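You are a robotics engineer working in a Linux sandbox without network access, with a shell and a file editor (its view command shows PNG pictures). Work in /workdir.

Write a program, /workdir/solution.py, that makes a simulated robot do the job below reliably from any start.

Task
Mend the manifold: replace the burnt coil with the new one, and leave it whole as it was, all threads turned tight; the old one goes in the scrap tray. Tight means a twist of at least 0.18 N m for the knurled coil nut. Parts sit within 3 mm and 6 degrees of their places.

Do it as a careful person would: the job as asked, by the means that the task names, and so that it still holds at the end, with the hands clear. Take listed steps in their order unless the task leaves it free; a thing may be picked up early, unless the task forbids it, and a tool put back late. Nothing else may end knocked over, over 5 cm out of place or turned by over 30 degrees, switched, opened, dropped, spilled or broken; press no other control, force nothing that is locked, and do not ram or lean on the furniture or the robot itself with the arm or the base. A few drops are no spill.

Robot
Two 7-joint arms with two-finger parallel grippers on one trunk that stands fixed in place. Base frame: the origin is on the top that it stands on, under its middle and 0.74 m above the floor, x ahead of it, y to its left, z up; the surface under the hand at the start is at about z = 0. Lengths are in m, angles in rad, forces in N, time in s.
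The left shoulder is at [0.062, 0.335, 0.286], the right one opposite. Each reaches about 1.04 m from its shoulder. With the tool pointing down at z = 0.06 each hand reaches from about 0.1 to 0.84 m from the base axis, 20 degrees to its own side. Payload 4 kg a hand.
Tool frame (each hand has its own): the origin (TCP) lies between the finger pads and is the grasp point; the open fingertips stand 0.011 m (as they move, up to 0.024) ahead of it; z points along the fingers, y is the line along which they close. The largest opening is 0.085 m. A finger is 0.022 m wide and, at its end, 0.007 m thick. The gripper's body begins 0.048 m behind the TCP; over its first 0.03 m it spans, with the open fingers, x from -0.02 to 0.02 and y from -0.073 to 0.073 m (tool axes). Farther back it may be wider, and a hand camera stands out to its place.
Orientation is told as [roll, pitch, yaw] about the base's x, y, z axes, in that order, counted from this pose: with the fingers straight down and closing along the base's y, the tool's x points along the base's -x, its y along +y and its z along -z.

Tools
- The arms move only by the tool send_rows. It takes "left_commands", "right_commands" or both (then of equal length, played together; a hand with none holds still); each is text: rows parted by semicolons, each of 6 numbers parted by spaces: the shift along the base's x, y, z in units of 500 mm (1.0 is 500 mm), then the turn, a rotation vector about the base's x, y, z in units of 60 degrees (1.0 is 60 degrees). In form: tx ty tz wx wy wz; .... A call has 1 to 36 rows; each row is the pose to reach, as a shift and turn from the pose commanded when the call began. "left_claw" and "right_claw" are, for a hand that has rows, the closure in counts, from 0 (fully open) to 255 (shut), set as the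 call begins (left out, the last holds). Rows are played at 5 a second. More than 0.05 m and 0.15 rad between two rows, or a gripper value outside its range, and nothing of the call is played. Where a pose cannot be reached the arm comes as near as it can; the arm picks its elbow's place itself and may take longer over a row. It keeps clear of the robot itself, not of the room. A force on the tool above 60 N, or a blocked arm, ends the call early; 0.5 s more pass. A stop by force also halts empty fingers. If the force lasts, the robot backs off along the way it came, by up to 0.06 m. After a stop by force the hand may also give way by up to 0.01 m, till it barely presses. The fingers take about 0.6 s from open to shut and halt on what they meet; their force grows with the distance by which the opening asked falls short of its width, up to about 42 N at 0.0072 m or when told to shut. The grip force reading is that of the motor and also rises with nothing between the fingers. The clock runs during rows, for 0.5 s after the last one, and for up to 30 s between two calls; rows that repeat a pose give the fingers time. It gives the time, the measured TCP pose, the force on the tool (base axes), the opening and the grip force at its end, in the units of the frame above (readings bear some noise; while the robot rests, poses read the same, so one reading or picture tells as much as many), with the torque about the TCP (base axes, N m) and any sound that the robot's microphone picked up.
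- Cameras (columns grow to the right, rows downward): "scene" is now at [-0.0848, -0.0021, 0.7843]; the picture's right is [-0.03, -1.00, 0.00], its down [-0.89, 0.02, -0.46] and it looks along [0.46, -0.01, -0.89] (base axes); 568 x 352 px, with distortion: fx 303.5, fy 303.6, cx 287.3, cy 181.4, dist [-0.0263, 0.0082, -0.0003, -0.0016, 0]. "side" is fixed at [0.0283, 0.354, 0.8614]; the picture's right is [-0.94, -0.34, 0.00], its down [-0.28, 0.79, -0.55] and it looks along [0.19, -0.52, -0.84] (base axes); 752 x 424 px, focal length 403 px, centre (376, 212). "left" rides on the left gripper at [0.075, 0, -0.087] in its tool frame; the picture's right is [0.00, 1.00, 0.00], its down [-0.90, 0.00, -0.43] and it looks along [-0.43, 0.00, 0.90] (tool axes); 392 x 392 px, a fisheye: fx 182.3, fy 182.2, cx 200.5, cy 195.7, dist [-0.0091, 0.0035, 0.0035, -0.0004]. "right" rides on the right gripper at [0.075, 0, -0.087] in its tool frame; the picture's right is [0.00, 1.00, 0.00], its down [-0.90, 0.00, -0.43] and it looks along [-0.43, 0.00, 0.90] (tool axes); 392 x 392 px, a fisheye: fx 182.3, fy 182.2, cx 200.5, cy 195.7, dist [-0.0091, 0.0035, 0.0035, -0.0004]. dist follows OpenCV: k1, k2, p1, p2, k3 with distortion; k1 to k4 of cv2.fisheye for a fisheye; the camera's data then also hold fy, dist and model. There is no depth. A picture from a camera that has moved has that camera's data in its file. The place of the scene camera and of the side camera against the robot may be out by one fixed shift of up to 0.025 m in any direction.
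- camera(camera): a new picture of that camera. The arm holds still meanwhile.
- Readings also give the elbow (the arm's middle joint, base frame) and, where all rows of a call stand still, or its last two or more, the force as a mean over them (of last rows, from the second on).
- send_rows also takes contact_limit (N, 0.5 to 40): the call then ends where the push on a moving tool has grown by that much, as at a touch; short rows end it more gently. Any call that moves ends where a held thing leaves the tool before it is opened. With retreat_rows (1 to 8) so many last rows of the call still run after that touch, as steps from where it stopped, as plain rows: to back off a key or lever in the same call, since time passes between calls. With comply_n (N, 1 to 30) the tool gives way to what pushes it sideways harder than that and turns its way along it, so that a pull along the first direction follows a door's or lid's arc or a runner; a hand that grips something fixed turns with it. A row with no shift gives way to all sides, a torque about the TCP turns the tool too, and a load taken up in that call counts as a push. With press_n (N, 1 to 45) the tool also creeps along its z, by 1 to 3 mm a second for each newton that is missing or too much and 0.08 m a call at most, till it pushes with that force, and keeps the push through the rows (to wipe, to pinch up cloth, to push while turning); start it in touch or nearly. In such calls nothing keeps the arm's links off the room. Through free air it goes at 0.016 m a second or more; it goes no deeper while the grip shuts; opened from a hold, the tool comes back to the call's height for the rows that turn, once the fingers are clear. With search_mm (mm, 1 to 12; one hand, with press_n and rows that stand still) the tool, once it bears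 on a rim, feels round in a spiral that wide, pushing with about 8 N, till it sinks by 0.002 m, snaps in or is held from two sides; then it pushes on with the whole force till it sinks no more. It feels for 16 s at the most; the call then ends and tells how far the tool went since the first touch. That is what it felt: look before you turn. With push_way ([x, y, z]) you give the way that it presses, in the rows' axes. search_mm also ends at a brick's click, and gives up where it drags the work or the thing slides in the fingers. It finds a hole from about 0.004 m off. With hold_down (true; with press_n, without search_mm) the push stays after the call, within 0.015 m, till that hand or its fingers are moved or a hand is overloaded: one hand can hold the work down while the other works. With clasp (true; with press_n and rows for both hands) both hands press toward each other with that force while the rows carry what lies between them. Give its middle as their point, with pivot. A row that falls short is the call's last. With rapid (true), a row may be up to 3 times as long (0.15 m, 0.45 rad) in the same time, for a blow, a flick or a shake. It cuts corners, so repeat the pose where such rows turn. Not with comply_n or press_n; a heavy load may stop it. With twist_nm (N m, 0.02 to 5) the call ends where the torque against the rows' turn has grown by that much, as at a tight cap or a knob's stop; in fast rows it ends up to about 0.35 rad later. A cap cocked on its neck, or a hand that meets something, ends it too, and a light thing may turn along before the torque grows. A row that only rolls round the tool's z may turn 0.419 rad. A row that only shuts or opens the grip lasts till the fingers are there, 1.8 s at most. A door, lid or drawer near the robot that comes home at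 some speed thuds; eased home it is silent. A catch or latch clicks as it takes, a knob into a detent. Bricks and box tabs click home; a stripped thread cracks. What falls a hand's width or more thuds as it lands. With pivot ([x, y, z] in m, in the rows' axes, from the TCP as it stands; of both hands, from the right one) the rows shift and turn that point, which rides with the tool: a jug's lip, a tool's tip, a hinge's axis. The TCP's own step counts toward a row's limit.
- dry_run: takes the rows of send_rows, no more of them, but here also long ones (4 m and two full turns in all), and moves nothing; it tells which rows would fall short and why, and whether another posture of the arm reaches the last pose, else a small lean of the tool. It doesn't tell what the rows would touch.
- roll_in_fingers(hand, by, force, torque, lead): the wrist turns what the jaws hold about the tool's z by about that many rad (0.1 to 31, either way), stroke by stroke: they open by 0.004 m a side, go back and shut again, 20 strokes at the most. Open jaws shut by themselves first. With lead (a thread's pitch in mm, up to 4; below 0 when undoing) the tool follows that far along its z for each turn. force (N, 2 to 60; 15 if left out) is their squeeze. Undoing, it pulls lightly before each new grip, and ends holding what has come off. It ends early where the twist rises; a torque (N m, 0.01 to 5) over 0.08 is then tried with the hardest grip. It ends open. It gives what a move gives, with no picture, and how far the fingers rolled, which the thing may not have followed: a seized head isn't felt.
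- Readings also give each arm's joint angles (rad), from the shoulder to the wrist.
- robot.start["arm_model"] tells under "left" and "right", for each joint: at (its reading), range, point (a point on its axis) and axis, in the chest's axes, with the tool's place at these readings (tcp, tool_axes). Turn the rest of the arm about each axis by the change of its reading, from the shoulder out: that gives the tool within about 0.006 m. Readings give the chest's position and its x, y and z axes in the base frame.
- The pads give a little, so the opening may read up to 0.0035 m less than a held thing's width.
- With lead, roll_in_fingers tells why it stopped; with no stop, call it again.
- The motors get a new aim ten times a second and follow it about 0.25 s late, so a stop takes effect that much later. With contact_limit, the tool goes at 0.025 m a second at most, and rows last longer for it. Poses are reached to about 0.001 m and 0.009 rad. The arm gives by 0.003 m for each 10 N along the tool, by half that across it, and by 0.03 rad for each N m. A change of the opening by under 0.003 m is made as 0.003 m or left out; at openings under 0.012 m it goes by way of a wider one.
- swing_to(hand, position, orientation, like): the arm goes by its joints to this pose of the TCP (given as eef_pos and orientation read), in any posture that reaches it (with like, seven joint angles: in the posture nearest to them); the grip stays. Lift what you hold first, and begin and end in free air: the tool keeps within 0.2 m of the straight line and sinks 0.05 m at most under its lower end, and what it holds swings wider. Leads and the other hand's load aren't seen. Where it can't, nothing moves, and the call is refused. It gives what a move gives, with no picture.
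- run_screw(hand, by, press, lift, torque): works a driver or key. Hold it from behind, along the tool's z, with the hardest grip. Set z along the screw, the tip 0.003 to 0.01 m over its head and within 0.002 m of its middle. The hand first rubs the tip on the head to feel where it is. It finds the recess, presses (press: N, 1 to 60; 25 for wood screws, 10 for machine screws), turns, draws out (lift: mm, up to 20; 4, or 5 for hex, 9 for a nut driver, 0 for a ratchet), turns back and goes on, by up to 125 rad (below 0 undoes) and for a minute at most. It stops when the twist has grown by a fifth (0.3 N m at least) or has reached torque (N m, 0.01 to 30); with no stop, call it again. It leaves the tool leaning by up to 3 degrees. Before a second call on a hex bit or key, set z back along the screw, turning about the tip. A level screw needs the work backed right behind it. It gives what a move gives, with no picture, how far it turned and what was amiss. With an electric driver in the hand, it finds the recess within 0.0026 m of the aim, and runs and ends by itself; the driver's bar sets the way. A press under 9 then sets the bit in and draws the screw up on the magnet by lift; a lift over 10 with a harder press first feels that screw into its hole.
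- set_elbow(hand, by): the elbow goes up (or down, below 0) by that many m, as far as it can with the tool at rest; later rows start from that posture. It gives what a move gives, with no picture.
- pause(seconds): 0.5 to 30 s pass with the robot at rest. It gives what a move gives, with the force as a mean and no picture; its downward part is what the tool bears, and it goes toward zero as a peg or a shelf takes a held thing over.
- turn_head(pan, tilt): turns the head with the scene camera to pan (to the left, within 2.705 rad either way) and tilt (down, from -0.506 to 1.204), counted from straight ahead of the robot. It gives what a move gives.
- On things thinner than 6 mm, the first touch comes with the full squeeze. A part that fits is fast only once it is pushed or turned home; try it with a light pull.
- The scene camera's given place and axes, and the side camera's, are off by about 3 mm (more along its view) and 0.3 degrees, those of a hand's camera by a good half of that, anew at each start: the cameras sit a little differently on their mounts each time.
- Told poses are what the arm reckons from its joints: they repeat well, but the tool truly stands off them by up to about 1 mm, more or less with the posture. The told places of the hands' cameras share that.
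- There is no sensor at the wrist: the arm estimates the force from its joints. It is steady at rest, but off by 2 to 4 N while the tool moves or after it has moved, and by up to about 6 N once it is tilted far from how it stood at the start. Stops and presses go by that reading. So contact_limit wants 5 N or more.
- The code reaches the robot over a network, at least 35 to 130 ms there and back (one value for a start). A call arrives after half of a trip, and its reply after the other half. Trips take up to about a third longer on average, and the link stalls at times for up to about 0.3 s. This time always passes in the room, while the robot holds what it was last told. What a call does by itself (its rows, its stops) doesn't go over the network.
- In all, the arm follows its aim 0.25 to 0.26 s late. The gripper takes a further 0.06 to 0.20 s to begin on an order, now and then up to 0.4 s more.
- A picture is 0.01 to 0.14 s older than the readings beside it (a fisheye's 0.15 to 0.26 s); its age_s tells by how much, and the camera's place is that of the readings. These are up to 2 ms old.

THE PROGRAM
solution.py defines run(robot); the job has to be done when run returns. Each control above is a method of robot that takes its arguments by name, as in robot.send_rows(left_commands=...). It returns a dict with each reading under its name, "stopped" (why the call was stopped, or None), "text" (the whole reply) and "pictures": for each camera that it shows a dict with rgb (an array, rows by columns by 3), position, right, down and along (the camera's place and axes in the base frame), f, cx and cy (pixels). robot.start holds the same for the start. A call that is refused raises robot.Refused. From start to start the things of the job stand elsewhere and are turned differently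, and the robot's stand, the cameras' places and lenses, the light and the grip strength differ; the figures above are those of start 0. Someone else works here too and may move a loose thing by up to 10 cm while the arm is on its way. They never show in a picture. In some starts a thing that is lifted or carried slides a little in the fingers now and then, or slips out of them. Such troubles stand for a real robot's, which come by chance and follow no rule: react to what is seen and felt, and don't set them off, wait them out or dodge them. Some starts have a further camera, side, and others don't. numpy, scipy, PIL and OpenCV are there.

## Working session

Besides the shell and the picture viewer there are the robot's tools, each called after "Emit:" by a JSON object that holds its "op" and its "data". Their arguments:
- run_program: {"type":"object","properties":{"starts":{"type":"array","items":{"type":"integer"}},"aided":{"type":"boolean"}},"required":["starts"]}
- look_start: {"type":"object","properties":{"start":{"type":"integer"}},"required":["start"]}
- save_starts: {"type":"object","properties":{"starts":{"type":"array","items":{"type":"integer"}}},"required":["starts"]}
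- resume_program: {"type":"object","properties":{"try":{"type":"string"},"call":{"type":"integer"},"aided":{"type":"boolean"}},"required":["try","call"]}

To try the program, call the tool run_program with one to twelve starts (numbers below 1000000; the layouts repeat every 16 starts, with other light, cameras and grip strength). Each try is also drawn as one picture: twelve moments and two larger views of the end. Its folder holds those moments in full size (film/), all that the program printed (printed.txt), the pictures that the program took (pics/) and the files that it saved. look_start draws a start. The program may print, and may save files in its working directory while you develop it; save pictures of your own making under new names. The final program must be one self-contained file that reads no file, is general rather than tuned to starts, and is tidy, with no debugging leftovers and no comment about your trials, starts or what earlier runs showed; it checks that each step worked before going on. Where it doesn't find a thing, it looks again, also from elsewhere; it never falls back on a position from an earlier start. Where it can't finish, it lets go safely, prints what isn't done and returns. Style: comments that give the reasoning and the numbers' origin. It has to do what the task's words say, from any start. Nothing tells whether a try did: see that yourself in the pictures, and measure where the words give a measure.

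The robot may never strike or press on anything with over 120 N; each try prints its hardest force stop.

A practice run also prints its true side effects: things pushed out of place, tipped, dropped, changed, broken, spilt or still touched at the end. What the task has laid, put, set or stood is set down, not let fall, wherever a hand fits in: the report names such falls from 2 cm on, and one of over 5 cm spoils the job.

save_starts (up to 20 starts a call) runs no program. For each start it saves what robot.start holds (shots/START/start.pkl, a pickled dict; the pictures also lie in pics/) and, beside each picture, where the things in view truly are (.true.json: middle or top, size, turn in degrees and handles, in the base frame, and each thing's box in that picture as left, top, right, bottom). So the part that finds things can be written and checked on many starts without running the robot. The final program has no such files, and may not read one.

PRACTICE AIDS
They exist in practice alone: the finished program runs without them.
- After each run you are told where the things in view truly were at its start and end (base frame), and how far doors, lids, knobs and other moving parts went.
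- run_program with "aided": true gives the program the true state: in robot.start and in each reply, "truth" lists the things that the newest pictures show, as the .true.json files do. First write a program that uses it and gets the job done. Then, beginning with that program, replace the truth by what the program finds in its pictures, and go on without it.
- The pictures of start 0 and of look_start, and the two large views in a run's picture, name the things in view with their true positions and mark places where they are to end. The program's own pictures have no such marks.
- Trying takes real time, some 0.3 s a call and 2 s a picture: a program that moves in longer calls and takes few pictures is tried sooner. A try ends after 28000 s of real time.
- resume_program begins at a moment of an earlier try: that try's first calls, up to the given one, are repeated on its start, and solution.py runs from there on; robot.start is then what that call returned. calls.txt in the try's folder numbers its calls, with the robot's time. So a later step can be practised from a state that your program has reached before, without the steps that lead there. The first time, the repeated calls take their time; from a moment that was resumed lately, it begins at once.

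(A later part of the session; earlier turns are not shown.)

View /workdir/runs/045_start413/film.png

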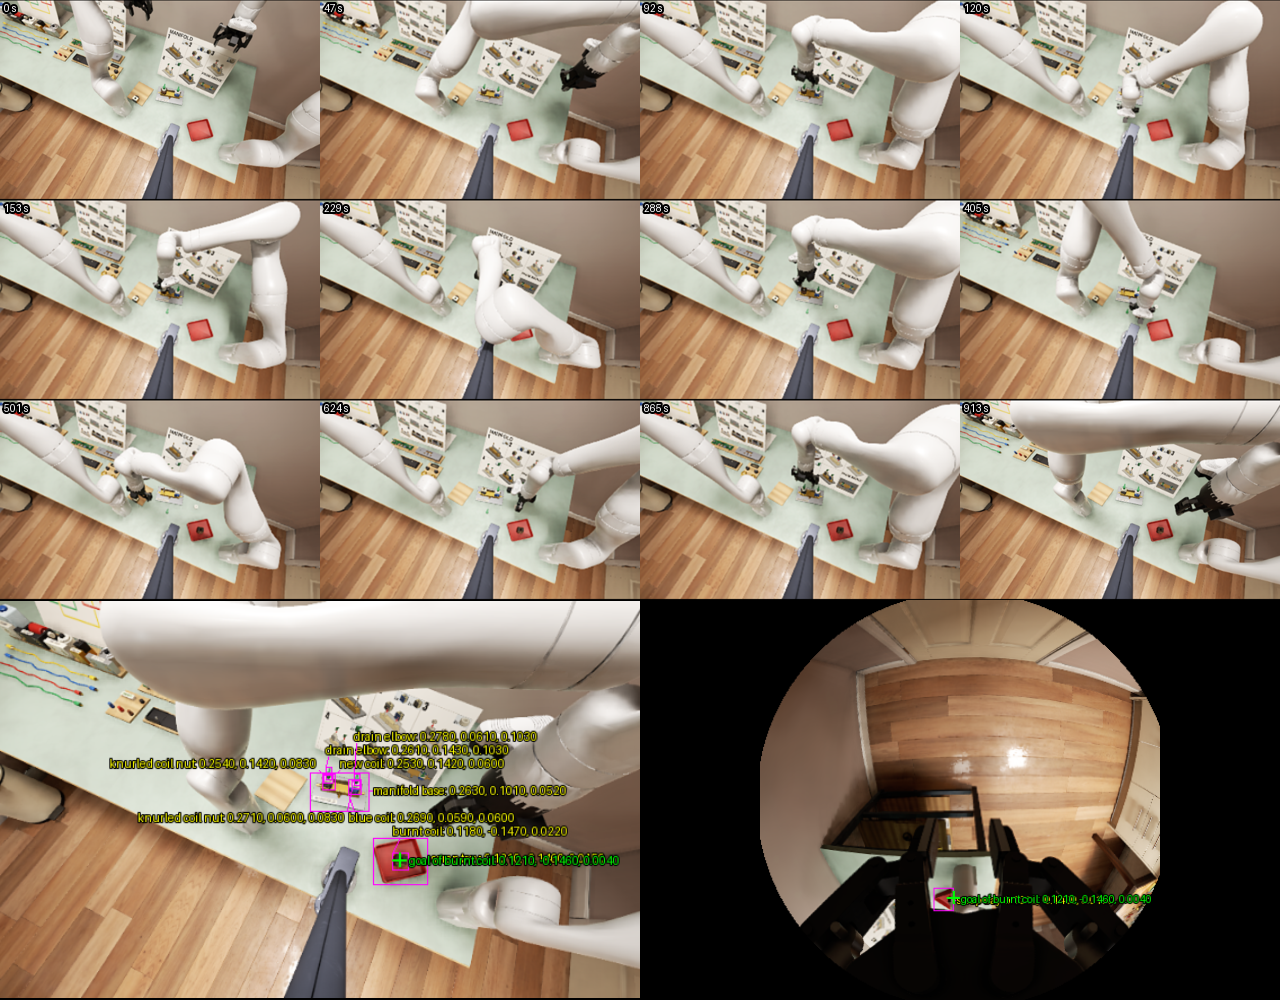

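```bash
cd /workdir && cmp solution.py runs/045_start413/solution.py && cmp solution.py runs/043_start400/solution.py && echo "final file unchanged"; grep -h -E "slipped|isn't where|isn't at" runs/043_start*/printed.txt runs/045_start*/printed.txt; grep -l -E "isn't where|isn't at" runs/043_start*/printed.txt runs/045_start*/printed.txt
```

```text
final file unchanged
Setback: the burnt coil isn't where it was
The burnt coil isn't at [ 0.27 -0.11].
The elbow has slipped out of the fingers.
Setback: the burnt coil isn't where it was
The burnt coil isn't at [ 0.3  -0.06].
The nut has slipped out of the fingers.
The elbow isn't at [ 0.26 -0.17].
Setback: the elbow isn't where it was
The elbow isn't at [0.29 0.09].
Setback: the burnt coil isn't where it was
runs/043_start405/printed.txt
runs/043_start407/printed.txt
runs/043_start409/printed.txt
runs/045_start410/printed.txt
runs/045_start413/printed.txt
```

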